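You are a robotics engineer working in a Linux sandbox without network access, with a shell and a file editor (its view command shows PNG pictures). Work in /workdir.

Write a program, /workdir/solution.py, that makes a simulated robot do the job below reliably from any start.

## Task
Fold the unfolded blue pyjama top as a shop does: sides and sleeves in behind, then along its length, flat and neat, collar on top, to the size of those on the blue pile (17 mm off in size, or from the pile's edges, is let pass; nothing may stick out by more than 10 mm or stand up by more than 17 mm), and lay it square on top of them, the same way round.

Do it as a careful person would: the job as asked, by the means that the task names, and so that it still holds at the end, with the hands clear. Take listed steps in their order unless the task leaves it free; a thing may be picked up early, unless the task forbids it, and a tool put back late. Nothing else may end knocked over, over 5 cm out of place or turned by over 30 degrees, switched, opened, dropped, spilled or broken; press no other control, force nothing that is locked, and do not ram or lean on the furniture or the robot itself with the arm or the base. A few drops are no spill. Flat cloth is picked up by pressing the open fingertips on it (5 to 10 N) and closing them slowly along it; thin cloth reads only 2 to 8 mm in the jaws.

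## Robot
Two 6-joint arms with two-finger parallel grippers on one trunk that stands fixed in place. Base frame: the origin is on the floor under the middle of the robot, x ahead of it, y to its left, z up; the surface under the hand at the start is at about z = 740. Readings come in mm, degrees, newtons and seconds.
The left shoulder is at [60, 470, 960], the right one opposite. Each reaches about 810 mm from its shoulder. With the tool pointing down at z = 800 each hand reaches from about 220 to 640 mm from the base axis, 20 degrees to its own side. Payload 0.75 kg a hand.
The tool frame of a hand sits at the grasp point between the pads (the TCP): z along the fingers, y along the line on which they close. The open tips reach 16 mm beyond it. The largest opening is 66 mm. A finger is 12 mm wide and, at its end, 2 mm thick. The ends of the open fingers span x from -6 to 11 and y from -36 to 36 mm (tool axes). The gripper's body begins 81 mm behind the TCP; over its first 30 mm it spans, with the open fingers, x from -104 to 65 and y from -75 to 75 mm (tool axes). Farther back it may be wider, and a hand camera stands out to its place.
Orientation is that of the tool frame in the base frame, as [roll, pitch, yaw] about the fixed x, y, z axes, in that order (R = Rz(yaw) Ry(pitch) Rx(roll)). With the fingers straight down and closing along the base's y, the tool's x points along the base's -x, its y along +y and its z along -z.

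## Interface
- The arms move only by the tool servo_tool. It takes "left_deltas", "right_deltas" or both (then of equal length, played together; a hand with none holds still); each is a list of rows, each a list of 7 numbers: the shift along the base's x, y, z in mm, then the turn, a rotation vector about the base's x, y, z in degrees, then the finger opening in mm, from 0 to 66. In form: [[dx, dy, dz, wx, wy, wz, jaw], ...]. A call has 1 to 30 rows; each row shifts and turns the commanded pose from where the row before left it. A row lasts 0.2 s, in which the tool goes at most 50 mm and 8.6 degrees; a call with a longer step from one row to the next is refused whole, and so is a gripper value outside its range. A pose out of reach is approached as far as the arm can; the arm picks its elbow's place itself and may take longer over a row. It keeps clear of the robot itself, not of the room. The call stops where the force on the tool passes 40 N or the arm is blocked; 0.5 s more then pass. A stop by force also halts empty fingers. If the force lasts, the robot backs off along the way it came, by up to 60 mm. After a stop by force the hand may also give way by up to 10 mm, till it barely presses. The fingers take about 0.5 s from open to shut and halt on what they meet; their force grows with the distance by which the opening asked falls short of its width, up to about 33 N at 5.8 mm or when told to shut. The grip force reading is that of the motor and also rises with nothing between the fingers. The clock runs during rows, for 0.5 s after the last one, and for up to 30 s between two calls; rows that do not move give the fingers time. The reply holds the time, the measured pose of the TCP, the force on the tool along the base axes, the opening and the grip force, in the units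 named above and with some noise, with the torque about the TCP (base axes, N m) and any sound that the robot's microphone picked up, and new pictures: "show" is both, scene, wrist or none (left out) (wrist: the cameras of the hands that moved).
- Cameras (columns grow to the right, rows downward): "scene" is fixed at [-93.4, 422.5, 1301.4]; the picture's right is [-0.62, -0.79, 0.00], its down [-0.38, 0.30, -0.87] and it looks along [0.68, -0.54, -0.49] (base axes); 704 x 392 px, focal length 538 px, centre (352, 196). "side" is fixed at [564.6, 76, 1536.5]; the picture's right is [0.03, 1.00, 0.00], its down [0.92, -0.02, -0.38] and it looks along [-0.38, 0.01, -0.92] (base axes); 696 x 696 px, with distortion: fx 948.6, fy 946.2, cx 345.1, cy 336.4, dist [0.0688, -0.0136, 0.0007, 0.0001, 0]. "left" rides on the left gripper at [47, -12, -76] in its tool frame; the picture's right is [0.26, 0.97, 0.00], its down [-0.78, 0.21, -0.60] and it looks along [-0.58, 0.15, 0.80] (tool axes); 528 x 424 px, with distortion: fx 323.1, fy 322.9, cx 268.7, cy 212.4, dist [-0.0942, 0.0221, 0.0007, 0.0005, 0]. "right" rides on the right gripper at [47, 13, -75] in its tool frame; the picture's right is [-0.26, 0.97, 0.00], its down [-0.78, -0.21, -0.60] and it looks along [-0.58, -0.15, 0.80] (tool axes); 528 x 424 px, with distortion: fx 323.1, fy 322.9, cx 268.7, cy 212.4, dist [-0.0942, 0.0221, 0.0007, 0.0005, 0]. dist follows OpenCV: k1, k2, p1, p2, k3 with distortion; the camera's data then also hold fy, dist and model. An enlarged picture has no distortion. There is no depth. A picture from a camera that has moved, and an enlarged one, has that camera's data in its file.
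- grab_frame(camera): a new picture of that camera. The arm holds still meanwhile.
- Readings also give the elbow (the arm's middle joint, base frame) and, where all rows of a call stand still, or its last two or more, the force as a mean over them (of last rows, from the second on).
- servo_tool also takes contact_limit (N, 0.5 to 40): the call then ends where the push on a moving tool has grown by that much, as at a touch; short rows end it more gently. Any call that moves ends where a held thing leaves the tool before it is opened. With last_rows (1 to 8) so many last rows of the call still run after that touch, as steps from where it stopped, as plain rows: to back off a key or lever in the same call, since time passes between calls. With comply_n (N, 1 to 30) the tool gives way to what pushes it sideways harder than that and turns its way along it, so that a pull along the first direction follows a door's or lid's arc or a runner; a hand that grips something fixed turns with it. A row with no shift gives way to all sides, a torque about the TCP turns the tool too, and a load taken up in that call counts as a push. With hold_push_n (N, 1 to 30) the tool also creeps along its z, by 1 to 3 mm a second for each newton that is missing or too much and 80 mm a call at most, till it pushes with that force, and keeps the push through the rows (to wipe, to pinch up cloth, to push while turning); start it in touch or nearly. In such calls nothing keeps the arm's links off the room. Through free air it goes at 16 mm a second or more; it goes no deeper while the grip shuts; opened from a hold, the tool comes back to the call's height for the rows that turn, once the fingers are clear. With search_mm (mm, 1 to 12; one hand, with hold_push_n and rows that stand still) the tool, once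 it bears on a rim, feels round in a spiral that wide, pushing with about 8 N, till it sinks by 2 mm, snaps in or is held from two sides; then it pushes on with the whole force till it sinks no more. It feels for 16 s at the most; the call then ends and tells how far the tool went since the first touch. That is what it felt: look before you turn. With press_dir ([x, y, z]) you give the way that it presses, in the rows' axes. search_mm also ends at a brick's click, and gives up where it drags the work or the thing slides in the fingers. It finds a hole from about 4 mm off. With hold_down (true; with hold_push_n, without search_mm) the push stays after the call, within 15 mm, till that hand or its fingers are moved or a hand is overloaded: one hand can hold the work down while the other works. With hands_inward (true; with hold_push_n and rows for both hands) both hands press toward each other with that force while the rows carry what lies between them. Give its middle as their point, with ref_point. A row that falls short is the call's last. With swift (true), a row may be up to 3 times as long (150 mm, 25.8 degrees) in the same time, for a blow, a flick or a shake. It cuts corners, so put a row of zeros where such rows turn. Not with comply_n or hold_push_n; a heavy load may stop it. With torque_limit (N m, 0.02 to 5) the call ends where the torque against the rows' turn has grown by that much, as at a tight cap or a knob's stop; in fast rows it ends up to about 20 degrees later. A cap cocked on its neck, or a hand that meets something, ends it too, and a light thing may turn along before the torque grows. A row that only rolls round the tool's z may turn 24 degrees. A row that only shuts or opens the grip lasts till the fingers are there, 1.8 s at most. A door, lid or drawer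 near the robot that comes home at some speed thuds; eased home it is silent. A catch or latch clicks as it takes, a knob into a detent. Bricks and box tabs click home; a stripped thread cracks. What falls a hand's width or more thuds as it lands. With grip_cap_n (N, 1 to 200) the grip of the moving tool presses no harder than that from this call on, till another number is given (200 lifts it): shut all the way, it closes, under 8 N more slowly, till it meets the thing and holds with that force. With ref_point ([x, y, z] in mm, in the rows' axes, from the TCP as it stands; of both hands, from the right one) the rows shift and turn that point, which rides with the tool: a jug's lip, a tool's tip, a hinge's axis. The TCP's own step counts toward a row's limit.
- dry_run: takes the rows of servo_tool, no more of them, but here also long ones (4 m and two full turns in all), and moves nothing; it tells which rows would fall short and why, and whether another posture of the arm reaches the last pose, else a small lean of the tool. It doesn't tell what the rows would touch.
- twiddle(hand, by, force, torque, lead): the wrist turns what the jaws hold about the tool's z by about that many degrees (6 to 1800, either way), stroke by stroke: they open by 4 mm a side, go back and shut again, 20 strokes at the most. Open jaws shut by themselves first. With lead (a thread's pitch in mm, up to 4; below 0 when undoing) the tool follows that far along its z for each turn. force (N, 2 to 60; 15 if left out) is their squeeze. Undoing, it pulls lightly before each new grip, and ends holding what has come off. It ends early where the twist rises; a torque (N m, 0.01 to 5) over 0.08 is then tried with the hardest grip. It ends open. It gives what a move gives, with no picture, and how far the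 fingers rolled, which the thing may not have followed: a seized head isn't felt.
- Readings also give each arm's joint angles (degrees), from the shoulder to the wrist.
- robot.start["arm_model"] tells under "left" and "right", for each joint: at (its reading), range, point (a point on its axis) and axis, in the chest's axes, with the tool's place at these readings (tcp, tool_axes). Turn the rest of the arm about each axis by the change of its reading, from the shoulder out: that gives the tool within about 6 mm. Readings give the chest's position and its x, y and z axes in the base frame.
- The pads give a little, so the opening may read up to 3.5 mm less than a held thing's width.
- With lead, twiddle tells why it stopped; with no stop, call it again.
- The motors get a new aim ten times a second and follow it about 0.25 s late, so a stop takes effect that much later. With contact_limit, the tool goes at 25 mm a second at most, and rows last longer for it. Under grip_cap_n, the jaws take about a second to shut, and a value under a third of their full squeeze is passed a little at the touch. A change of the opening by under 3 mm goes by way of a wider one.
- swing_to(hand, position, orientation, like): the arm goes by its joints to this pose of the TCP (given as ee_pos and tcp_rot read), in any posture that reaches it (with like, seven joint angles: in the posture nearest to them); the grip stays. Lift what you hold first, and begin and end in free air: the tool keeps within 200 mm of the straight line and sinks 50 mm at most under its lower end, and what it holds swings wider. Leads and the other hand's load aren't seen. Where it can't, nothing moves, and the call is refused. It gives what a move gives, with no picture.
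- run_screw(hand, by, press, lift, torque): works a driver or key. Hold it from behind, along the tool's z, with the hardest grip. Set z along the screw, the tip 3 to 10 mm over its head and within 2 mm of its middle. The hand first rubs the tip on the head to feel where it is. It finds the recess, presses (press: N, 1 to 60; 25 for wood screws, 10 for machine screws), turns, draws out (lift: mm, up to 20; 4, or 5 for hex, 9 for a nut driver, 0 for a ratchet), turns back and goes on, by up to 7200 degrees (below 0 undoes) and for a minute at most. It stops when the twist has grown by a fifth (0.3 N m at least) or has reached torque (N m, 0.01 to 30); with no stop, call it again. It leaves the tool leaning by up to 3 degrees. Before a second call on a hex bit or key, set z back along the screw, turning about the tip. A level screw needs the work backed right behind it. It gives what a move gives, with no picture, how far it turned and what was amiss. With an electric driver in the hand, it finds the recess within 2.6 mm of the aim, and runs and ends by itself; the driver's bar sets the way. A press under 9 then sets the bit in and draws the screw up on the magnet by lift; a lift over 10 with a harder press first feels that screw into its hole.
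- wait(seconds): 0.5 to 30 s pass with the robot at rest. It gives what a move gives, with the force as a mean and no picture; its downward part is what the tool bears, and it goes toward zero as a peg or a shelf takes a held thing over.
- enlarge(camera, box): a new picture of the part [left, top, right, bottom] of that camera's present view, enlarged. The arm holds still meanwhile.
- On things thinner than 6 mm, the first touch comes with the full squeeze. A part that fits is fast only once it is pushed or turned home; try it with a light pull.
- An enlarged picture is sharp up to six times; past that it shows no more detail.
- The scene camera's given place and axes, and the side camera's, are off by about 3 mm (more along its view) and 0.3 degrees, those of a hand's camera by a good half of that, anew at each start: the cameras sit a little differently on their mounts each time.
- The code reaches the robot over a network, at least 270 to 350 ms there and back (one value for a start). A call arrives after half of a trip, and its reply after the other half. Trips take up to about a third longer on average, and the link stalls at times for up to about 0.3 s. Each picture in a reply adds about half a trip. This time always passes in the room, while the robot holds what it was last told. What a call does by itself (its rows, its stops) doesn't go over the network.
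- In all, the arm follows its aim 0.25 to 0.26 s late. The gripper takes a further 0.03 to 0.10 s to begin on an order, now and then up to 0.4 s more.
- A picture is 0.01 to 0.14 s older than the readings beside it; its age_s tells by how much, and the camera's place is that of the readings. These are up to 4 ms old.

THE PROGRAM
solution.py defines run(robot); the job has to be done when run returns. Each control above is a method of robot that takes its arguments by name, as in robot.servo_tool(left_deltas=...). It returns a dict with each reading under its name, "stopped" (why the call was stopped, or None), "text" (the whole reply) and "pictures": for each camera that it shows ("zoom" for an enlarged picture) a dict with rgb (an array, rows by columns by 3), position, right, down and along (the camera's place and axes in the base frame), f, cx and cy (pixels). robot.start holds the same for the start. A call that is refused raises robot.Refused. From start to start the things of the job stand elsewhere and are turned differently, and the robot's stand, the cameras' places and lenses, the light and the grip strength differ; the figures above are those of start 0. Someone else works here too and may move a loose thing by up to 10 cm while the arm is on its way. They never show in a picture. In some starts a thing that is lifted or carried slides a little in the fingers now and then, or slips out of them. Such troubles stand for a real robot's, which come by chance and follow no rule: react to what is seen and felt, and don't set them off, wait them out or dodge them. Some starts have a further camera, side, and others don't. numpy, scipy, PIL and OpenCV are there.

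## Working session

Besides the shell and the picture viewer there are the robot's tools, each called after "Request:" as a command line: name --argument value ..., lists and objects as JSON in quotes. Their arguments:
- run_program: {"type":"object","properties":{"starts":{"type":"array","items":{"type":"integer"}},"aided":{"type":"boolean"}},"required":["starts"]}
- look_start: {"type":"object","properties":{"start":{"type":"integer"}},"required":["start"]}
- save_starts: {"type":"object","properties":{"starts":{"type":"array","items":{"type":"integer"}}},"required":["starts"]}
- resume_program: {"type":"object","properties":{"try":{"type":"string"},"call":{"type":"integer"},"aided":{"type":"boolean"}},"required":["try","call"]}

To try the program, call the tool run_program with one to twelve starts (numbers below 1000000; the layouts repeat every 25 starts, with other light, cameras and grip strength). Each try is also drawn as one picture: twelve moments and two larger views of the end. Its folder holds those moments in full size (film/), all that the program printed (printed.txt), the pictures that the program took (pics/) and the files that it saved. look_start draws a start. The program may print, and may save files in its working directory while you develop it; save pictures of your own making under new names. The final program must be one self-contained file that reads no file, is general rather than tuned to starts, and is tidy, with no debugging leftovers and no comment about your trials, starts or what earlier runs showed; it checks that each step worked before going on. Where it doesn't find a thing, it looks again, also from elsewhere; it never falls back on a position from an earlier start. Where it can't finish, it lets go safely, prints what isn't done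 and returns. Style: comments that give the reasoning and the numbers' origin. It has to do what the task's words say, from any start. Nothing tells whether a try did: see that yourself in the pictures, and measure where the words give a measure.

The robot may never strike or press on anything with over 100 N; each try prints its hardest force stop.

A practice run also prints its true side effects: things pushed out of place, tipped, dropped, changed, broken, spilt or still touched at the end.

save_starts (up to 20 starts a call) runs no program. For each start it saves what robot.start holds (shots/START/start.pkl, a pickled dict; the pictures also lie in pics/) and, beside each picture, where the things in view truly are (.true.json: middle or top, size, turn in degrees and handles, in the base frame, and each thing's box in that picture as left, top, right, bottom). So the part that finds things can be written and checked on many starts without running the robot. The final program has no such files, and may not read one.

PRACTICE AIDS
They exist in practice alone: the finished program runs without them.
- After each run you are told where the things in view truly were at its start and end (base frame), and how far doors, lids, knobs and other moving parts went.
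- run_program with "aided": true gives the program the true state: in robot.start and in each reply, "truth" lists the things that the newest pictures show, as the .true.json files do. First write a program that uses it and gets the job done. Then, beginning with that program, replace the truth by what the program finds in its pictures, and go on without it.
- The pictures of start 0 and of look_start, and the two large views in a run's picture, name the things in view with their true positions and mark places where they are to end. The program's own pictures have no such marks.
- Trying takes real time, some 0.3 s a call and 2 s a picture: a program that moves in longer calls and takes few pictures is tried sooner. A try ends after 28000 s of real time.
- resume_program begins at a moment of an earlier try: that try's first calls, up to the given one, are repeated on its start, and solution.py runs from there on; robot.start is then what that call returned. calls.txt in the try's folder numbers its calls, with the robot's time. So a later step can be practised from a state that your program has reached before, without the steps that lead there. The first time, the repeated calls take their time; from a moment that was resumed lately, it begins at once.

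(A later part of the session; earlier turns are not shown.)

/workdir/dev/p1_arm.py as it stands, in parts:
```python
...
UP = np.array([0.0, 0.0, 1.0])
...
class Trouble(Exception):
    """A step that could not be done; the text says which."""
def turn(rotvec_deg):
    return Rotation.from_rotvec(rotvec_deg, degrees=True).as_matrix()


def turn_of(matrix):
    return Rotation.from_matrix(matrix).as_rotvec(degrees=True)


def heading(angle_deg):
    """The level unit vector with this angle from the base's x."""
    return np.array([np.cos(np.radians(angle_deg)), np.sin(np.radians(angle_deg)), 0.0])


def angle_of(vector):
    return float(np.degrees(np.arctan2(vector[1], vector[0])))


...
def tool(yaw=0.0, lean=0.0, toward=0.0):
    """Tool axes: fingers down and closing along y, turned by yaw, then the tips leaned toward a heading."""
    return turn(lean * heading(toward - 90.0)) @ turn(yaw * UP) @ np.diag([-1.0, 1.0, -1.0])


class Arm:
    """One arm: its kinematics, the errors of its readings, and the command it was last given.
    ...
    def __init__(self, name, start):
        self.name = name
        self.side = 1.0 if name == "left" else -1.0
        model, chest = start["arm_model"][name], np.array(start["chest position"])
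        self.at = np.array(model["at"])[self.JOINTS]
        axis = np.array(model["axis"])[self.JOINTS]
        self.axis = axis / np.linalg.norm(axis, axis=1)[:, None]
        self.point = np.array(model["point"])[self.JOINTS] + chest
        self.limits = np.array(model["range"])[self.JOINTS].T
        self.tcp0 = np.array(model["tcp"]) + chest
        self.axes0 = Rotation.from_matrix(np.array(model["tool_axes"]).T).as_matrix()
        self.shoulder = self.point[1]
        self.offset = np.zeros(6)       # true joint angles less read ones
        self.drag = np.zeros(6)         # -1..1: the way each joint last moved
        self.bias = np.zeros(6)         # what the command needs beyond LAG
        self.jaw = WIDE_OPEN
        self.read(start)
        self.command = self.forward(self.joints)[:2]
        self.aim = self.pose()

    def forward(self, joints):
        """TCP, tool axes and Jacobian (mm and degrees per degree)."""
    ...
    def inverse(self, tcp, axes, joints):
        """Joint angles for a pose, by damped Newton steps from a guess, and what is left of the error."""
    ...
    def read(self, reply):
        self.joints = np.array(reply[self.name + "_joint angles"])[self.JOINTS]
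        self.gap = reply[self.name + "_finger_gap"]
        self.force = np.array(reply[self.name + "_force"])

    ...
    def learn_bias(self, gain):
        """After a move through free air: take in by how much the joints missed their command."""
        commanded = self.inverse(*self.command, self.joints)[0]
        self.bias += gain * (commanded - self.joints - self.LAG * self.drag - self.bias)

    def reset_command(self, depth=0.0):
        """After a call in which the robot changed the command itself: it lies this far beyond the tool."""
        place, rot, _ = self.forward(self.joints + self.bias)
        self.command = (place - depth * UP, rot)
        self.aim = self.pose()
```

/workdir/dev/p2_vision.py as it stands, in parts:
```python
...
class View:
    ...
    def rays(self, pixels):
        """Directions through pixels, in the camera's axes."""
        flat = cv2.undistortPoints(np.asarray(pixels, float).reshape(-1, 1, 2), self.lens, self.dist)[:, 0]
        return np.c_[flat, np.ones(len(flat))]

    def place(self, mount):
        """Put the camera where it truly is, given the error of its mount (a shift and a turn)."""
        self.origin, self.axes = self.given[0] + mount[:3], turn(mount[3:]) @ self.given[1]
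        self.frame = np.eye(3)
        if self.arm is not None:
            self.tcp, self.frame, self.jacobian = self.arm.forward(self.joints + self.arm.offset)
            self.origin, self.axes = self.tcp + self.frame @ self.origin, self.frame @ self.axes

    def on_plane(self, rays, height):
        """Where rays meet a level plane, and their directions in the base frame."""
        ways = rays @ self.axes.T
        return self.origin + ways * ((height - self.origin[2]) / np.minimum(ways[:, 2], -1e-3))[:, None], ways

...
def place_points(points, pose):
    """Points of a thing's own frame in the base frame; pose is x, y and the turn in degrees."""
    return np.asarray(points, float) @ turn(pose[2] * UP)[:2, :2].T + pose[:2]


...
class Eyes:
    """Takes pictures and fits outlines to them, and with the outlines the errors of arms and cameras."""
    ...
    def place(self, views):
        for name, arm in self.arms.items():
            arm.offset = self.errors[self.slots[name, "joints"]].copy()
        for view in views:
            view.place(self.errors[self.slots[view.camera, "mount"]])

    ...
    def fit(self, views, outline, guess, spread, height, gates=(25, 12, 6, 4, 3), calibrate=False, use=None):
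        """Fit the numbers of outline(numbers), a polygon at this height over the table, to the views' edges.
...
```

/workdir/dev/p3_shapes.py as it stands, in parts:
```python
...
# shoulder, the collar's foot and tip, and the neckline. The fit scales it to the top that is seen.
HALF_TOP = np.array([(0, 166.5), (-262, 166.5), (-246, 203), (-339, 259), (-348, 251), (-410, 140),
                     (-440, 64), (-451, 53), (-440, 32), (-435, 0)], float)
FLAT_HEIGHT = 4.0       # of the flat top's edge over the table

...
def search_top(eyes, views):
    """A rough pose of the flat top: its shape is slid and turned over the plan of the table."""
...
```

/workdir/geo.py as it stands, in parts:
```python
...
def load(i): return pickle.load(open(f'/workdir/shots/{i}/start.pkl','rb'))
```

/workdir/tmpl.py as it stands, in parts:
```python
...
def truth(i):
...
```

```bash
cd /workdir; python3 - <<'E'
s=open('dev/p3_shapes.py').read()
a=s.index("HALF_TOP = np"); b=s.index("FLAT_HEIGHT =")
s=s[:a]+'''HALF_TOP = np.array([(0, 166), (-263, 166), (-247, 202.5), (-339, 260), (-348, 251), (-381, 196.5), (-410, 140),
                     (-440, 64), (-451, 53), (-438, 32), (-434, 0)], float)
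'''+s[b:]
open('dev/p3_shapes.py','w').write(s)
E
cat > dev/p4_motion.py <<'E'


# ---------------------------------------------------------------- moving

class Rig:
    """The robot with its two arms and its eyes."""

    def __init__(self, robot):
        self.robot = robot
        self.left, self.right = Arm("left", robot.start), Arm("right", robot.start)
        self.arms = [self.left, self.right]
        self.eyes = Eyes(robot.start, {arm.name: arm for arm in self.arms})

    def take(self, reply):
        for arm in self.arms:
            arm.read(reply)
        return self.eyes.views(reply)

    def grab(self, *cameras):
        return [view for camera in cameras if camera in self.eyes.cameras
                for view in self.take(self.robot.grab_frame(camera=camera))]

    @staticmethod
    def paths(ways, pace):
        """One pose a row through each arm's waypoints (tip, axes, jaw); the arms pass them together."""
        paths = {arm: [] for arm in ways}
        now = {arm: (*arm.aim, arm.jaw) for arm in ways}
        for k in range(max(len(way) for way in ways.values())):
            goals = {arm: way[min(k, len(way) - 1)] for arm, way in ways.items()}
            spins = {arm: turn_of(goals[arm][1] @ now[arm][1].T) for arm in ways}
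            count = int(np.ceil(max(max(np.linalg.norm(goals[arm][0] - now[arm][0]) / pace,
                                        np.linalg.norm(spins[arm]) / 7.0, 1.0) for arm in ways) - 0.05))
            for arm, (tip, _, jaw) in goals.items():
                tip0, axes0, jaw0 = now[arm]
                paths[arm] += [(tip0 + (tip - tip0) * s, turn(spins[arm] * s) @ axes0, jaw)
                               for s in np.arange(1, count + 1) / count]
            now = goals
        return paths

    def move(self, ways, pace=42.0, show="none", rest=0, free=True):
        """Go through the waypoints at pace mm a row, rest for some rows, and give the views asked for."""
        paths = {arm: path + path[-1:] * rest for arm, path in self.paths(ways, pace).items()}
        rows = {arm: arm.rows(path) for arm, path in paths.items()}
        count = len(next(iter(rows.values())))
        for first in range(0, count, 30):
            reply = self.robot.servo_tool(show=show if first + 30 >= count else "none",
                                          **{arm.name + "_deltas": r[first:first + 30] for arm, r in rows.items()})
            views = self.take(reply)
            if reply["stopped"]:
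                for arm in ways:
                    arm.reset_command()
                raise Trouble("a move was stopped: " + reply["stopped"])
        for arm in ways if free else ():
            arm.learn_bias(1.0 if arm.unsure else 0.6)
            arm.unsure = False
        return views

    def press(self, paths, force, show="none"):
        """Follow one pose a row while the tools press down with this force."""
        rows = {}
        for arm, path in paths.items():
            last, rows[arm.name + "_deltas"] = arm.aim, []
            for tip, axes, jaw in path:
                rows[arm.name + "_deltas"].append([*(tip - last[0]).tolist(), *turn_of(axes @ last[1].T).tolist(),
                                                   float(jaw)])
                last, arm.jaw = (tip, axes), float(jaw)
        views = self.take(self.robot.servo_tool(hold_push_n=force, press_dir=[0, 0, -1], show=show, **rows))
        for arm in paths:
            arm.reset_command(depth=force * 1.5)
            arm.drag[1] = 1.0
            arm.unsure = True
        return views
E
sed -i 's/^        self.jaw = WIDE_OPEN$/        self.unsure = False             # the robot has changed the command by an amount not known\n        self.jaw = WIDE_OPEN/' dev/p1_arm.py
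cat > dev/dbg.py <<'E'


import os, pickle, time, traceback
np.set_printoptions(precision=1, suppress=True, linewidth=200)
class Spy:
    """development only: logs calls and views"""
    def __init__(s, robot):
        s.r=robot; s.start=robot.start; s.Refused=robot.Refused; s.f=open('log.txt','w'); s.t0=time.time(); s.tag=''; s.views=[]; s.last=robot.start; s.n=0
        s.num=int(os.getcwd().split('start')[-1].split('_')[0]) if 'start' in os.getcwd() else 0
    def say(s,*a): print(*a,file=s.f,flush=True)
    def __getattr__(s,name):
        def f(**kw):
            s.last=getattr(s.r,name)(**kw); s.n+=1; s.kw=kw; s.name=name; return s.last
        return f
def spy_on(robot):
    global SPY
    SPY=Spy(robot); take=Rig.take
    def take2(rig,reply):
        v=take(rig,reply); s=SPY
        import sys
        fr=sys._getframe(1); names=[]
        while fr and len(names)<1:
            if fr.f_code.co_name not in('move','press','grab','<listcomp>','take2'): names.append(fr.f_code.co_name)
            fr=fr.f_back
        line=f"#{s.n} {reply['time_s']:.1f}s rt{time.time()-s.t0:.0f} {names[0]} {s.tag}"
        for a in rig.arms:
            if a.name+'_deltas' in getattr(s,'kw',{}):
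                p,R=a.pose(); line+=f" | {a.name[0]} {p} e={p-a.aim[0]} F={a.force} gap={a.gap}"
        if reply['stopped']: line+=' STOP '+reply['stopped'][:80]
        if s.name!='grab_frame': s.say(line)
        for w in v: s.views.append((s.n,s.tag or names[0],w))
        for t in reply.get('truth') or []:
            if t['name'].startswith('unf') and getattr(s,'lt',None)!=t.get('own_corners'):
                s.lt=t.get('own_corners'); s.say('   truth',np.array(t['own_corners']).astype(int).tolist(),'neck',t['neck'],'top',t['top_z'],'open',t['lies_open'])
        s.rig=rig
        return v
    Rig.take=take2
    return SPY
def spy_save():
    s=SPY
    if not hasattr(s,'rig'): return
    s.rig.eyes.place([w for _,_,w in s.views])
    pickle.dump(dict(errors=s.rig.eyes.errors,certainty=s.rig.eyes.certainty,cast=s.rig.eyes.cast,extra=getattr(s,'__dict__').get('extra'),
       views=[dict(n=n,tag=t,camera=w.camera,rgb=w.rgb,origin=w.origin,axes=w.axes,lens=w.lens,dist=w.dist,given=w.given,joints=getattr(w,'joints',None)) for n,t,w in s.views]),open('log.pkl','wb'))
def run(robot):
    spy=spy_on(robot)
    try: main(spy)
    except Exception: spy.say(traceback.format_exc()); print(traceback.format_exc()[-300:])
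    finally: spy_save()
E
cat > dev/e3.py <<'E'

def P(*a): return np.array(a,float)
def lean_for(arm,tip,yaw,reach=585):
    d=tip-arm.shoulder; az=angle_of(d)
    for lean in np.arange(0,60,1.):
        R=tool(yaw,lean,az)
        if np.linalg.norm(d-216*R[:,2])<reach: break
    return R
def calibrate(rig):
    V=rig.eyes.views(rig.robot.start)
    for l,r in (((P(270,120,1150),tool(-15,0,0)),(P(270,-160,1150),tool(15,0,0))),
                ((P(330,130,860),tool(-50,0,0)),(P(330,-190,860),tool(50,0,0))),
                ((P(430,130,900),tool(-20,-15,0)),(P(430,-190,900),tool(20,-15,0)))):
        V+=rig.move({rig.left:[(*l,66)],rig.right:[(*r,66)]},show='wrist',rest=1)
    g=search_top(rig.eyes,V)
    n,sd,m=rig.eyes.fit(V,top_outline,np.r_[g,0,0],[50,50,10,.4,.4],FLAT_HEIGHT,gates=(60,60,45,30,20,12,8,5,4,3,3),calibrate=True)
    SPY.say('top',n,sd,len(m),m[:,3].std(),'table',rig.eyes.table,rig.left.offset,rig.right.offset)
    for a in rig.arms: a.aim=a.pose()
    return n
def W(pose,u,v,z): return np.r_[place_points([u,v],pose),z]
def survey(rig):
    V=rig.move({rig.left:[(P(280,130,1100),tool(-20),66)],rig.right:[(P(280,-170,1100),tool(20),66)]},show='both',rest=1)
    return V+rig.grab('side')
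VAR={ # inner finger (u,v), outward angle from +v toward +u, opening, slide share, lean at pick, peak
 0:((-337,241),0,34,1,0,.7),
 1:((-301,218),32,30,1,0,.7),
 2:((-298,222),122,22,0,0,.7),
 3:((-301,218),32,40,1,30,.7),
 4:((-337,232),0,20,1,0,.7),
 5:((-262,192),32,30,1,0,.7),
 6:((-337,241),0,34,1,0,.95),
 7:((-337,245),0,26,0,0,.55),
}
def fold(rig,arm,pose,var):
    (gu,gv),ang,w,slide,lean,peak=var; sg=arm.side; T=rig.eyes.table; vc=99
    def cdir(a): return heading(pose[2]+sg*(90-a))
    def yaw(a): return (angle_of(cdir(a))-90+90)%180-90
    c=cdir(ang); centre=(w/2+1)*(ang<90)
    R=tool(yaw(ang),lean,angle_of(-c))
    def at(z): return W(pose,gu,sg*gv,z)+c*centre
    SPY.tag='hover'
    V=rig.move({arm:[(at(T+90),R,w),(at(T+35),R,w)]},show='wrist',rest=1)
    use=np.zeros(21,bool); use[:7]=True; use=use if sg>0 else np.r_[use[-2::-1],False]
    n,sd,m=rig.eyes.fit(V,top_outline,pose,[4,4,1,.01,.01],FLAT_HEIGHT,gates=(15,10,6,4),use=use); SPY.say('  refit',W(n,gu,sg*gv,0)-W(pose,gu,sg*gv,0),len(m)); pose=n
    SPY.tag='down'; low=np.sin(np.radians(lean))*(w/2+2)
    rig.move({arm:[(at(T+9+low),R,w)]},pace=15,rest=1)
    e=at(0)-arm.pose()[0]; e[2]=0; p0=arm.aim[0]+e*.8
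    SPY.tag='press'; rig.press({arm:[(p0,R,w)]*7},6,show='wrist')
    p0,R0=arm.aim; k=4
    SPY.tag='close'; rig.press({arm:[(p0-c*slide*w/2*i/k,R0,w*(1-i/k)) for i in range(1,k+1)]},6,show='wrist')
    v0=gv+(1-slide)*centre*np.cos(np.radians(ang))*0; L=v0-vc
    a1=-ang if ang<90 else 180-ang
    def wp(s):
        v=vc+L*np.cos(np.pi*s); z=T+6+10*s+peak*L*np.sin(np.pi*s)**1.0*(1-.3*np.abs(np.cos(np.pi*s)))
        p=W(pose,gu,sg*v,z); y=yaw(ang)+((yaw(a1)-yaw(ang)+90)%180-90)*s*(ang<90)
        return (p,tool(y,lean*(1-2*s),angle_of(-c)) if s<.5 else lean_for(arm,p,y),0)
    SPY.tag='lift'; rig.move({arm:[wp(s) for s in (.1,.2,.3)]},pace=25,show='wrist')
    SPY.tag='over'; rig.move({arm:[wp(s) for s in (.4,.5,.6,.7,.8,.9,1)]},pace=25,show='both',rest=1)
    p,R=arm.aim; d=-cdir(0)
    SPY.tag='open'; rig.move({arm:[(p+d*12,R,30)]},pace=6,rest=2,show='wrist')
    SPY.tag='up'; rig.move({arm:[(p+d*14+UP*50,R,30)]},pace=20,show='wrist')
    return pose
def main(robot):
    rig=Rig(robot); var=VAR[robot.num//25]
    pose=calibrate(rig)
    rig.move({rig.left:[(P(280,230,1000),tool(-20),66)]})
    SPY.say(robot.dry_run(right_deltas=[[0,0,0,0,0,0,66]])['text'][:300])
    pose=fold(rig,rig.right,pose,var)
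    SPY.tag='survey1'; V=survey(rig)
    use=np.zeros(21,bool); use[:12]=True; use[20]=True
    n,sd,m=rig.eyes.fit(V,top_outline,pose,[20,20,5,.01,.01],FLAT_HEIGHT,use=use); SPY.say('moved',n-pose,len(m)); pose=n
    pose=fold(rig,rig.left,pose,var)
    SPY.tag='survey2'; V=survey(rig); SPY.extra=pose
E
cat > mk.sh <<'E'
#!/bin/bash
cd /workdir; cat dev/p1_arm.py dev/p2_vision.py dev/p3_shapes.py dev/p4_motion.py $(for f in "$@"; do echo dev/$f.py; done) dev/dbg.py > solution.py; python3 -m py_compile solution.py; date
E
chmod +x mk.sh; ./mk.sh e3
cat > fake.py <<'E'
# dry check of a program against a perfect arm (pictures are the start's)
import pickle,sys,os,numpy as np
from scipy.spatial.transform import Rotation as Rot
g={}; exec(open('/workdir/solution.py').read(),g)
class Fake:
    class Refused(Exception): pass
    def __init__(s,i):
        s.start=pickle.load(open(f'/workdir/shots/{i%25}/start.pkl','rb')); s.A={h:g['Arm'](h,s.start) for h in('left','right')}; s.cur=dict(s.start); s.P={}
    def pic(s,c):
        p=dict(s.start['pictures'][c])
        if c in s.A:
            a=s.A[c]; v=g['View'](p,c,g['Arm'](c,s.start)); t,R,_=a.forward(a.joints); v.origin=t+R@v.given[0]; v.axes=R@v.given[1]
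            p.update(position=v.origin,right=v.axes[:,0],down=v.axes[:,1],along=v.axes[:,2])
        else: v=g['View'](p,c); v.origin,v.axes=v.given
        import cv2
        sys.path.insert(0,'/workdir'); os_=os.getcwd(); os.chdir('/workdir'); from tmpl import truth; sh,pl,hem,u,_=truth(int(sys.argv[1])%25); os.chdir(os_)
        h,w=p['rgb'].shape[:2]; U,V=np.meshgrid(np.arange(w),np.arange(h)); Q=v.on_plane(v.rays(np.c_[U.ravel(),V.ravel()]),744)[0]
        tex=np.zeros((2000,2000,3),np.uint8); tex[:]=(150,150,155)
        cv2.fillPoly(tex,[np.int32((g['top_outline'](np.r_[hem,g['angle_of'](u),0,0])+1000)*16)],(85,120,152),cv2.LINE_AA,4)
        p['rgb']=cv2.remap(tex,np.clip(Q[:,:2]+1000,0,1999).reshape(h,w,2).astype('f4'),None,cv2.INTER_LINEAR); return p
    def servo_tool(s,show='none',**kw):
        pics={}; s.cur=dict(s.cur)
        for h,a in s.A.items():
            for r in kw.get(h+'_deltas',[]):
                assert np.linalg.norm(r[:3])<=50 and np.linalg.norm(r[3:6])<=8.6 and 0<=r[6]<=66 and len(kw[h+'_deltas'])<=30,r
                a.command=(a.command[0]+r[:3],g['turn'](np.array(r[3:6]))@a.command[1]); q,e=a.inverse(*a.command,a.joints)
                if e>1: print('unreachable',h,a.command[0],e)
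                if np.abs(q-a.joints).max()>20: print('jump',h,a.command[0],q-a.joints)
                a.joints=q; s.cur[h+'_finger_gap']=max(3,r[6])
            s.cur[h+'_joint angles']=np.insert(a.joints,2,0)
            if h+'_deltas' in kw and show in('wrist','both'): pics[h]=s.pic(h)
        s.cur['time_s']+=.8+.2*max(len(kw.get(h+'_deltas',[])) for h in s.A); s.cur['pictures']=pics; return s.cur
    def grab_frame(s,camera): s.cur=dict(s.cur); s.cur['pictures']={camera:s.pic(camera)}; return s.cur
    def dry_run(s,**kw): return dict(text='')
d=f'/tmp/fake_start{sys.argv[1]}'; os.makedirs(d,exist_ok=True); os.chdir(d); g['run'](Fake(int(sys.argv[1])))
E
for s in 7 32 57 82; do python3 fake.py $s; tail -1 /tmp/fake_start$s/log.txt; done; head -14 /tmp/fake_start7/log.txt
```

```text
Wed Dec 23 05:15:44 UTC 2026
#24 46.2s rt2 survey survey2 | l [ 281.8  132.3 1104.6] e=[1.8 2.3 4.6] F=[-0.4 -0.1 -0.2] gap=66.0 | r [ 280.  -169.8 1092.3] e=[ 0.   0.2 -7.7] F=[-0.2 -0.1 -0.2] gap=66.0
#24 45.8s rt2 survey survey2 | l [ 282.6  132.  1106.9] e=[2.6 2.  6.9] F=[-0.4 -0.1 -0.2] gap=66.0 | r [ 279.  -171.2 1098.6] e=[-1.  -1.2 -1.4] F=[-0.2 -0.1 -0.2] gap=66.0
#24 49.2s rt2 survey survey2 | l [ 281.8  132.2 1104.9] e=[1.8 2.2 4.9] F=[-0.4 -0.1 -0.2] gap=66.0 | r [ 281.1 -169.  1090.2] e=[ 1.1  1.  -9.8] F=[-0.2 -0.1 -0.2] gap=66.0
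#24 46.4s rt2 survey survey2 | l [ 282.1  131.7 1106.9] e=[2.1 1.7 6.9] F=[-0.4 -0.1 -0.2] gap=66.0 | r [ 279.4 -170.5 1096.9] e=[-0.6 -0.5 -3.1] F=[-0.2 -0.1 -0.2] gap=66.0
#1 1.8s rt0 calibrate  | l [ 270.6  116.8 1145. ] e=[ 0.6 -3.2 -5. ] F=[-0.4 -0.1 -0.2] gap=66.0 | r [ 267.3 -162.4 1158.6] e=[-2.7 -2.4  8.6] F=[-0.2 -0.1 -0.2] gap=66.0
#2 4.4s rt0 calibrate  | l [329.  134.2 853.7] e=[-1.   4.2 -6.3] F=[-0.4 -0.1 -0.2] gap=66.0 | r [ 326.7 -195.8  846.1] e=[ -3.3  -5.8 -13.9] F=[-0.2 -0.1 -0.2] gap=66.0
#3 6.4s rt0 calibrate  | l [431.3 129.6 901.6] e=[ 1.3 -0.4  1.6] F=[-0.4 -0.1 -0.2] gap=66.0 | r [ 431.2 -189.6  897.7] e=[ 1.2  0.4 -2.3] F=[-0.2 -0.1 -0.2] gap=66.0
top [643.6  15.7  11.9   0.2   0.2] [1.2 1.6 0.1 0.2 0.2] 1763 0.9906837999274005 table 739.8147289011413 [ 0.5  1.2 -2.2 -0.7  1.   1. ] [-1.3 -0.3  0.6 -0.3  0.4 -1.3]
#4 8.2s rt1 main  | l [ 276.8  232.2 1007.5] e=[-3.2  2.2  7.5] F=[-0.4 -0.1 -0.2] gap=66.0

#6 10.4s rt1 fold hover | r [ 363.2 -309.8  771.1] e=[-3.9 -2.8 -3.7] F=[-0.2 -0.1 -0.2] gap=34.0
  refit [-1.2  2.6  0. ] 175
#7 11.8s rt1 fold down | r [ 367.8 -301.8  749.2] e=[1.8 2.6 0.4] F=[-0.2 -0.1 -0.2] gap=34.0
#8 14.0s rt1 fold press | r [ 366.2 -303.8  749.2] e=[0.3 0.6 0.4] F=[-0.2 -0.1 -0.2] gap=34.0
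#9 15.6s rt1 fold close | r [ 363.3 -287.3  749.2] e=[-3.  16.5 -0. ] F=[-0.2 -0.1 -0.2] gap=3
#10 17.4s rt1 fold lift | r [ 352.6 -226.1  832.9] e=[ 2.   3.4 17.8] F=[-0.2 -0.1 -0.2] gap=3
#11 21.0s rt1 fold over | r [302.6 -13.2 736.6] e=[ -3.5  -4.8 -19.2] F=[-0.2 -0.1 -0.2] gap=3
#12 22.6s rt1 fold open | r [301.8   0.1 748. ] e=[-2.  -3.3 -7.8] F=[-0.2 -0.1 -0.2] gap=30.0
```

Request:
run_program --starts '[7,32,57,82,107,132,157,182]' --aided true

```text
start 7: the program ran to its end; ended at 32 s after 15 calls; force stops 0; side effects: none; picture: runs/006_start7/film.png
truly, at the start (base frame, mm): unfolded blue pyjama top middle [420.0, -24.0, 742.0], its own corners (two of the hem, then the upper outer ends) [[613.0, 186.0, 742.0], [680.0, -141.0, 742.0], [359.0, -295.0, 743.0], [256.0, 199.0, 743.0]], the middle of its top edge [221.0, -65.0, 742.0], 100% lying open; folded blue pyjama top middle [326.0, 400.0, 771.0], turned -75.0 degrees; folded blue pyjama top middle [325.0, 409.0, 750.0], turned -78.0 degrees
truly, at the end (base frame, mm): unfolded blue pyjama top middle [415.0, -1.0, 744.0], its own corners (two of the hem, then the upper outer ends) [[610.0, 184.0, 742.0], [666.0, -73.0, 747.0], [309.0, 2.0, 754.0], [253.0, 191.0, 742.0]], the middle of its top edge [225.0, -75.0, 742.0], 81% lying open; folded blue pyjama top middle [326.0, 400.0, 771.0], turned -75.0 degrees
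truly, parts that move: small brown box back top flap turns from 90 (shut) to 0 (open) degrees: 0 at the start, 0 to 0 on the way, 0 at the end; small brown box right top flap turns from 90 (shut) to 0 (open) degrees: -0 at the start, -0 to -0 on the way, -0 at the end; small brown box front top flap turns from 90 (shut) to 0 (open) degrees: 0 at the start, 0 to 0 on the way, 0 at the end
eply); s=SPY
  File "solution.py", line 404, in take
    arm.read(reply)
    ~~~~~~~~^^^^^^^
  File "solution.py", line 98, in read
    self.joints = np.array(reply[self.name + "_joint angles"])[self.JOINTS]
                           ~~~~~^^^^^^^^^^^^^^^^^^^^^^^^^^^^^
KeyError: 'left_joint angles'

start 32: the program ran to its end; ended at 32 s after 15 calls; force stops 0; side effects: none; picture: runs/006_start32/film.png
truly, at the start (base frame, mm): unfolded blue pyjama top middle [420.0, -24.0, 742.0], its own corners (two of the hem, then the upper outer ends) [[613.0, 186.0, 742.0], [681.0, -140.0, 742.0], [359.0, -295.0, 743.0], [256.0, 200.0, 743.0]], the middle of its top edge [221.0, -65.0, 742.0], 100% lying open; folded blue pyjama top middle [326.0, 400.0, 771.0], turned -75.0 degrees; folded blue pyjama top middle [325.0, 409.0, 750.0], turned -78.0 degrees; parcel leaflet middle [591.0, 470.0, 873.0], turned 90.0 degrees
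truly, at the end (base frame, mm): unfolded blue pyjama top middle [418.0, -3.0, 745.0], its own corners (two of the hem, then the upper outer ends) [[610.0, 185.0, 742.0], [670.0, -72.0, 746.0], [349.0, -25.0, 764.0], [253.0, 191.0, 742.0]], the middle of its top edge [227.0, -75.0, 742.0], 82% lying open; folded blue pyjama top middle [326.0, 400.0, 771.0], turned -75.0 degrees
truly, parts that move: small brown box back top flap turns from 90 (shut) to 0 (open) degrees: 0 at the start, 0 to 0 on the way, 0 at the end; small brown box right top flap turns from 90 (shut) to 0 (open) degrees: -0 at the start, -0 to -0 on the way, -0 at the end; small brown box front top flap turns from 90 (shut) to 0 (open) degrees: 0 at the start, 0 to 0 on the way, 0 at the end
eply); s=SPY
  File "solution.py", line 404, in take
    arm.read(reply)
    ~~~~~~~~^^^^^^^
  File "solution.py", line 98, in read
    self.joints = np.array(reply[self.name + "_joint angles"])[self.JOINTS]
                           ~~~~~^^^^^^^^^^^^^^^^^^^^^^^^^^^^^
KeyError: 'left_joint angles'

start 57: the program ran to its end; ended at 35 s after 15 calls; force stops 0; side effects: none; picture: runs/006_start57/film.png
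truly, at the start (base frame, mm): unfolded blue pyjama top middle [420.0, -24.0, 742.0], its own corners (two of the hem, then the upper outer ends) [[613.0, 186.0, 742.0], [680.0, -141.0, 742.0], [359.0, -295.0, 743.0], [256.0, 199.0, 743.0]], the middle of its top edge [221.0, -65.0, 742.0], 100% lying open; folded blue pyjama top middle [326.0, 400.0, 771.0], turned -75.0 degrees; folded blue pyjama top middle [325.0, 409.0, 750.0], turned -78.0 degrees
truly, at the end (base frame, mm): unfolded blue pyjama top middle [416.0, -2.0, 745.0], its own corners (two of the hem, then the upper outer ends) [[612.0, 184.0, 742.0], [662.0, -71.0, 747.0], [371.0, -57.0, 765.0], [255.0, 195.0, 742.0]], the middle of its top edge [225.0, -70.0, 742.0], 81% lying open; folded blue pyjama top middle [326.0, 400.0, 771.0], turned -75.0 degrees
truly, parts that move: small brown box back top flap turns from 90 (shut) to 0 (open) degrees: 0 at the start, 0 to 0 on the way, 0 at the end; small brown box right top flap turns from 90 (shut) to 0 (open) degrees: -0 at the start, -0 to -0 on the way, -0 at the end; small brown box front top flap turns from 90 (shut) to 0 (open) degrees: 0 at the start, 0 to 0 on the way, 0 at the end
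eply); s=SPY
  File "solution.py", line 404, in take
    arm.read(reply)
    ~~~~~~~~^^^^^^^
  File "solution.py", line 98, in read
    self.joints = np.array(reply[self.name + "_joint angles"])[self.JOINTS]
                           ~~~~~^^^^^^^^^^^^^^^^^^^^^^^^^^^^^
KeyError: 'left_joint angles'

start 82: the program ran to its end; ended at 32 s after 15 calls; force stops 0; side effects: none; picture: runs/006_start82/film.png
truly, at the start (base frame, mm): unfolded blue pyjama top middle [420.0, -24.0, 742.0], its own corners (two of the hem, then the upper outer ends) [[613.0, 186.0, 742.0], [680.0, -141.0, 742.0], [359.0, -295.0, 743.0], [256.0, 199.0, 743.0]], the middle of its top edge [221.0, -65.0, 742.0], 100% lying open; folded blue pyjama top middle [326.0, 400.0, 771.0], turned -75.0 degrees; folded blue pyjama top middle [325.0, 409.0, 750.0], turned -78.0 degrees; parcel leaflet middle [591.0, 470.0, 873.0], turned 90.0 degrees
truly, at the end (base frame, mm): unfolded blue pyjama top middle [417.0, -2.0, 745.0], its own corners (two of the hem, then the upper outer ends) [[613.0, 185.0, 742.0], [669.0, -77.0, 747.0], [350.0, -34.0, 767.0], [256.0, 198.0, 742.0]], the middle of its top edge [223.0, -67.0, 742.0], 84% lying open; folded blue pyjama top middle [326.0, 400.0, 771.0], turned -75.0 degrees
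truly, parts that move: small brown box back top flap turns from 90 (shut) to 0 (open) degrees: 0 at the start, 0 to 0 on the way, 0 at the end; small brown box right top flap turns from 90 (shut) to 0 (open) degrees: -0 at the start, -0 to -0 on the way, -0 at the end; small brown box front top flap turns from 90 (shut) to 0 (open) degrees: 0 at the start, 0 to 0 on the way, 0 at the end
eply); s=SPY
  File "solution.py", line 404, in take
    arm.read(reply)
    ~~~~~~~~^^^^^^^
  File "solution.py", line 98, in read
    self.joints = np.array(reply[self.name + "_joint angles"])[self.JOINTS]
                           ~~~~~^^^^^^^^^^^^^^^^^^^^^^^^^^^^^
KeyError: 'left_joint angles'

start 107: the program ran to its end; ended at 32 s after 15 calls; force stops 0; side effects: none; picture: runs/006_start107/film.png
truly, at the start (base frame, mm): unfolded blue pyjama top middle [420.0, -24.0, 742.0], its own corners (two of the hem, then the upper outer ends) [[613.0, 186.0, 742.0], [681.0, -140.0, 742.0], [359.0, -295.0, 743.0], [256.0, 200.0, 743.0]], the middle of its top edge [221.0, -65.0, 742.0], 100% lying open; folded blue pyjama top middle [326.0, 400.0, 771.0], turned -75.0 degrees; folded blue pyjama top middle [325.0, 409.0, 750.0], turned -78.0 degrees
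truly, at the end (base frame, mm): unfolded blue pyjama top middle [421.0, -27.0, 742.0], its own corners (two of the hem, then the upper outer ends) [[611.0, 185.0, 742.0], [682.0, -140.0, 742.0], [367.0, -291.0, 742.0], [254.0, 194.0, 742.0]], the middle of its top edge [224.0, -72.0, 742.0], 100% lying open; folded blue pyjama top middle [326.0, 400.0, 771.0], turned -75.0 degrees
truly, parts that move: small brown box back top flap turns from 90 (shut) to 0 (open) degrees: 0 at the start, 0 to 0 on the way, 0 at the end; small brown box right top flap turns from 90 (shut) to 0 (open) degrees: -0 at the start, -0 to -0 on the way, -0 at the end; small brown box front top flap turns from 90 (shut) to 0 (open) degrees: 0 at the start, 0 to 0 on the way, 0 at the end
eply); s=SPY
  File "solution.py", line 404, in take
    arm.read(reply)
    ~~~~~~~~^^^^^^^
  File "solution.py", line 98, in read
    self.joints = np.array(reply[self.name + "_joint angles"])[self.JOINTS]
                           ~~~~~^^^^^^^^^^^^^^^^^^^^^^^^^^^^^
KeyError: 'left_joint angles'

start 132: the program ran to its end; ended at 31 s after 15 calls; force stops 0; side effects: none; picture: runs/006_start132/film.png
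truly, at the start (base frame, mm): unfolded blue pyjama top middle [420.0, -24.0, 742.0], its own corners (two of the hem, then the upper outer ends) [[613.0, 186.0, 742.0], [680.0, -141.0, 742.0], [359.0, -295.0, 743.0], [256.0, 199.0, 743.0]], the middle of its top edge [221.0, -65.0, 742.0], 100% lying open; folded blue pyjama top middle [326.0, 400.0, 771.0], turned -75.0 degrees; folded blue pyjama top middle [325.0, 409.0, 750.0], turned -78.0 degrees
truly, at the end (base frame, mm): unfolded blue pyjama top middle [420.0, -2.0, 745.0], its own corners (two of the hem, then the upper outer ends) [[611.0, 185.0, 742.0], [672.0, -70.0, 748.0], [369.0, -82.0, 779.0], [255.0, 191.0, 742.0]], the middle of its top edge [230.0, -76.0, 742.0], 81% lying open; folded blue pyjama top middle [326.0, 400.0, 771.0], turned -75.0 degrees
truly, parts that move: small brown box back top flap turns from 90 (shut) to 0 (open) degrees: 0 at the start, 0 to 0 on the way, 0 at the end; small brown box right top flap turns from 90 (shut) to 0 (open) degrees: -0 at the start, -0 to -0 on the way, -0 at the end; small brown box front top flap turns from 90 (shut) to 0 (open) degrees: 0 at the start, 0 to 0 on the way, 0 at the end; small brown box left top flap turns from 90 (shut) to 0 (open) degrees: 0 at the start, 0 to 0 on the way, 0 at the end
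eply); s=SPY
  File "solution.py", line 404, in take
    arm.read(reply)
    ~~~~~~~~^^^^^^^
  File "solution.py", line 98, in read
    self.joints = np.array(reply[self.name + "_joint angles"])[self.JOINTS]
                           ~~~~~^^^^^^^^^^^^^^^^^^^^^^^^^^^^^
KeyError: 'left_joint angles'

start 157: the program ran to its end; ended at 32 s after 15 calls; force stops 0; side effects: none; picture: runs/006_start157/film.png
truly, at the start (base frame, mm): unfolded blue pyjama top middle [420.0, -24.0, 742.0], its own corners (two of the hem, then the upper outer ends) [[613.0, 186.0, 742.0], [680.0, -141.0, 742.0], [359.0, -295.0, 743.0], [256.0, 199.0, 743.0]], the middle of its top edge [221.0, -65.0, 742.0], 100% lying open; folded blue pyjama top middle [326.0, 400.0, 771.0], turned -75.0 degrees; folded blue pyjama top middle [325.0, 409.0, 750.0], turned -78.0 degrees
truly, at the end (base frame, mm): unfolded blue pyjama top middle [415.0, -4.0, 744.0], its own corners (two of the hem, then the upper outer ends) [[609.0, 182.0, 742.0], [666.0, -76.0, 746.0], [306.0, -10.0, 751.0], [253.0, 188.0, 742.0]], the middle of its top edge [225.0, -77.0, 742.0], 81% lying open; folded blue pyjama top middle [326.0, 400.0, 771.0], turned -75.0 degrees
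truly, parts that move: small brown box back top flap turns from 90 (shut) to 0 (open) degrees: 0 at the start, 0 to 0 on the way, 0 at the end; small brown box right top flap turns from 90 (shut) to 0 (open) degrees: -0 at the start, -0 to -0 on the way, -0 at the end; small brown box front top flap turns from 90 (shut) to 0 (open) degrees: 0 at the start, 0 to 0 on the way, 0 at the end
eply); s=SPY
  File "solution.py", line 404, in take
    arm.read(reply)
    ~~~~~~~~^^^^^^^
  File "solution.py", line 98, in read
    self.joints = np.array(reply[self.name + "_joint angles"])[self.JOINTS]
                           ~~~~~^^^^^^^^^^^^^^^^^^^^^^^^^^^^^
KeyError: 'left_joint angles'

start 182: the program ran to its end; ended at 38 s after 15 calls; force stops 0; side effects: none; picture: runs/006_start182/film.png
truly, at the start (base frame, mm): unfolded blue pyjama top middle [420.0, -24.0, 742.0], its own corners (two of the hem, then the upper outer ends) [[613.0, 186.0, 742.0], [680.0, -141.0, 742.0], [359.0, -295.0, 743.0], [256.0, 199.0, 743.0]], the middle of its top edge [221.0, -65.0, 742.0], 100% lying open; folded blue pyjama top middle [326.0, 400.0, 771.0], turned -75.0 degrees; folded blue pyjama top middle [325.0, 409.0, 750.0], turned -78.0 degrees
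truly, at the end (base frame, mm): unfolded blue pyjama top middle [421.0, -31.0, 742.0], its own corners (two of the hem, then the upper outer ends) [[608.0, 184.0, 742.0], [684.0, -140.0, 742.0], [365.0, -302.0, 742.0], [253.0, 188.0, 742.0]], the middle of its top edge [224.0, -76.0, 742.0], 100% lying open; folded blue pyjama top middle [326.0, 400.0, 771.0], turned -75.0 degrees
truly, parts that move: small brown box back top flap turns from 90 (shut) to 0 (open) degrees: 0 at the start, 0 to 0 on the way, 0 at the end; small brown box right top flap turns from 90 (shut) to 0 (open) degrees: -0 at the start, -0 to -0 on the way, -0 at the end; small brown box front top flap turns from 90 (shut) to 0 (open) degrees: 0 at the start, 0 to 0 on the way, 0 at the end
eply); s=SPY
  File "solution.py", line 404, in take
    arm.read(reply)
    ~~~~~~~~^^^^^^^
  File "solution.py", line 98, in read
    self.joints = np.array(reply[self.name + "_joint angles"])[self.JOINTS]
                           ~~~~~^^^^^^^^^^^^^^^^^^^^^^^^^^^^^
KeyError: 'left_joint angles'
```

```bash
cd /workdir; cut -c1-230 runs/006_start7/log.txt; tail -qn2 runs/006*/log.txt | cut -c1-40
```

```text
#1 1.8s rt4 calibrate  | l [ 271.1  118.9 1149.8] e=[ 1.1 -1.1 -0.2] F=[-2.9  4.7 -3.7] gap=66.0 | r [ 270.3 -159.  1150.2] e=[0.3 1.  0.2] F=[-0.7 -1.5 -2.8] gap=66.0
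   truth [[613, 186, 742], [680, -141, 742], [359, -295, 743], [256, 199, 743]] neck [221.0, -65.0, 742.0] top 748.0 open 1.0
#2 4.8s rt9 calibrate  | l [326.2 133.9 857.1] e=[-3.8  3.9 -2.9] F=[-0.1 -0.2  1.6] gap=66.0 | r [ 326.4 -194.5  858.4] e=[-3.6 -4.5 -1.6] F=[1.4 0.5 2.7] gap=66.0
#3 7.4s rt13 calibrate  | l [428.8 131.6 896.9] e=[-1.2  1.6 -3.1] F=[-4.6  3.  -1.3] gap=66.0 | r [ 429.7 -190.5  897.1] e=[-0.3 -0.5 -2.9] F=[-4.3 -2.8 -0.8] gap=66.0
top [651.5  22.1  11.6  -0.    0.1] [0.9 1.3 0.1 0.2 0.2] 1882 0.7641953890970035 table 741.639129305583 [ 0.8  0.  -0.2 -1.7 -1.5 -0. ] [ 1.5  1.  -0.8 -3.6 -0.8  1.6]
#4 9.7s rt16 main  | l [ 282.4  227.3 1006.6] e=[ 2.4 -2.7  6.6] F=[ 3.4 -2.5  1.2] gap=66.0
every row is in reach
#6 12.4s rt20 fold hover | r [ 371.8 -299.4  778. ] e=[-1.9  0.2  1.3] F=[0.1 0.5 1.5] gap=34.0
  refit [ 1.1 -0.9  0. ] 67
#7 14.1s rt22 fold down | r [ 374.5 -301.4  751.7] e=[-0.4 -1.   1. ] F=[-2.5 -1.6  2.1] gap=34.0
#8 16.3s rt39 fold press | r [ 377.5 -299.6  738.5] e=[  2.7   0.8 -12.1] F=[-4.4 -1.8 11.6] gap=33.8
   truth [[613, 186, 742], [680, -141, 742], [361, -293, 740], [256, 199, 743]] neck [221.0, -66.0, 742.0] top 748.0 open 1.0
#9 18.1s rt67 fold close | r [ 375.8 -283.9  739. ] e=[-1.7 15.8  0.5] F=[-1.6 -3.5  8.6] gap=1.7
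   truth [[609, 184, 742], [683, -140, 742], [362, -287, 740], [253, 191, 742]] neck [224.0, -75.0, 742.0] top 753.0 open 1.0
#10 20.3s rt103 fold lift | r [ 354.1 -225.8  816. ] e=[-5.1 -0.3 -0.9] F=[ 0.4  0.2 -2.7] gap=1.7
   truth [[609, 184, 742], [683, -140, 742], [342, -230, 816], [253, 191, 742]] neck [224.0, -75.0, 742.0] top 825.0 open 1.0
#11 24.1s rt154 fold over | r [313.4  -7.  752.5] e=[ 0.4 -2.1 -5.1] F=[-2.4 -5.3  1.8] gap=1.7
   truth [[610, 184, 742], [667, -74, 747], [302, -9, 755], [253, 191, 742]] neck [225.0, -75.0, 742.0] top 765.0 open 0.82
#12 26.1s rt181 fold open | r [309.7   7.2 755.7] e=[-0.8  0.4 -1.9] F=[-1.4 -3.4  0.7] gap=29.8
   truth [[610, 184, 742], [666, -73, 747], [309, 2, 754], [253, 191, 742]] neck [225.0, -75.0, 742.0] top 764.0 open 0.81
#13 27.8s rt188 fold up | r [310.4   8.7 802.2] e=[ 0.4 -0.1 -5.5] F=[-0.7 -1.2 -2.1] gap=29.8
#14 30.8s rt194 survey survey1 | l [ 280.6  126.3 1098.7] e=[ 0.6 -3.7 -1.3] F=[-1.7  4.  -2.5] gap=66.0 | r [ 281.9 -167.5 1108.9] e=[1.9 2.5 8.9] F=[ 0.2 -0.2 -1.5] gap=65.8
Traceback (most recent call last):
  File "solution.py", line 580, in run
    try: main(spy)
         ~~~~^^^^^
  File "solution.py", line 529, in main
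    SPY.tag='survey1'; V=survey(rig)
                         ~~~~~~^^^^^
  File "solution.py", line 483, in survey
    return V+rig.grab('side')
             ~~~~~~~~^^^^^^^^
  File "solution.py", line 409, in grab
    for view in self.take(self.robot.grab_frame(camera=camera))]
                ~~~~~~~~~^^^^^^^^^^^^^^^^^^^^^^^^^^^^^^^^^^^^^^
  File "solution.py", line 552, in take2
    v=take(rig,reply); s=SPY
  File "solution.py", line 404, in take
    arm.read(reply)
    ~~~~~~~~^^^^^^^
  File "solution.py", line 98, in read
    self.joints = np.array(reply[self.name + "_joint angles"])[self.JOINTS]
                           ~~~~~^^^^^^^^^^^^^^^^^^^^^^^^^^^^^
KeyError: 'left_joint angles'

KeyError: 'left_joint angles'

KeyError: 'left_joint angles'

KeyError: 'left_joint angles'

KeyError: 'left_joint angles'

KeyError: 'left_joint angles'

KeyError: 'left_joint angles'

KeyError: 'left_joint angles'

KeyError: 'left_joint angles'
```

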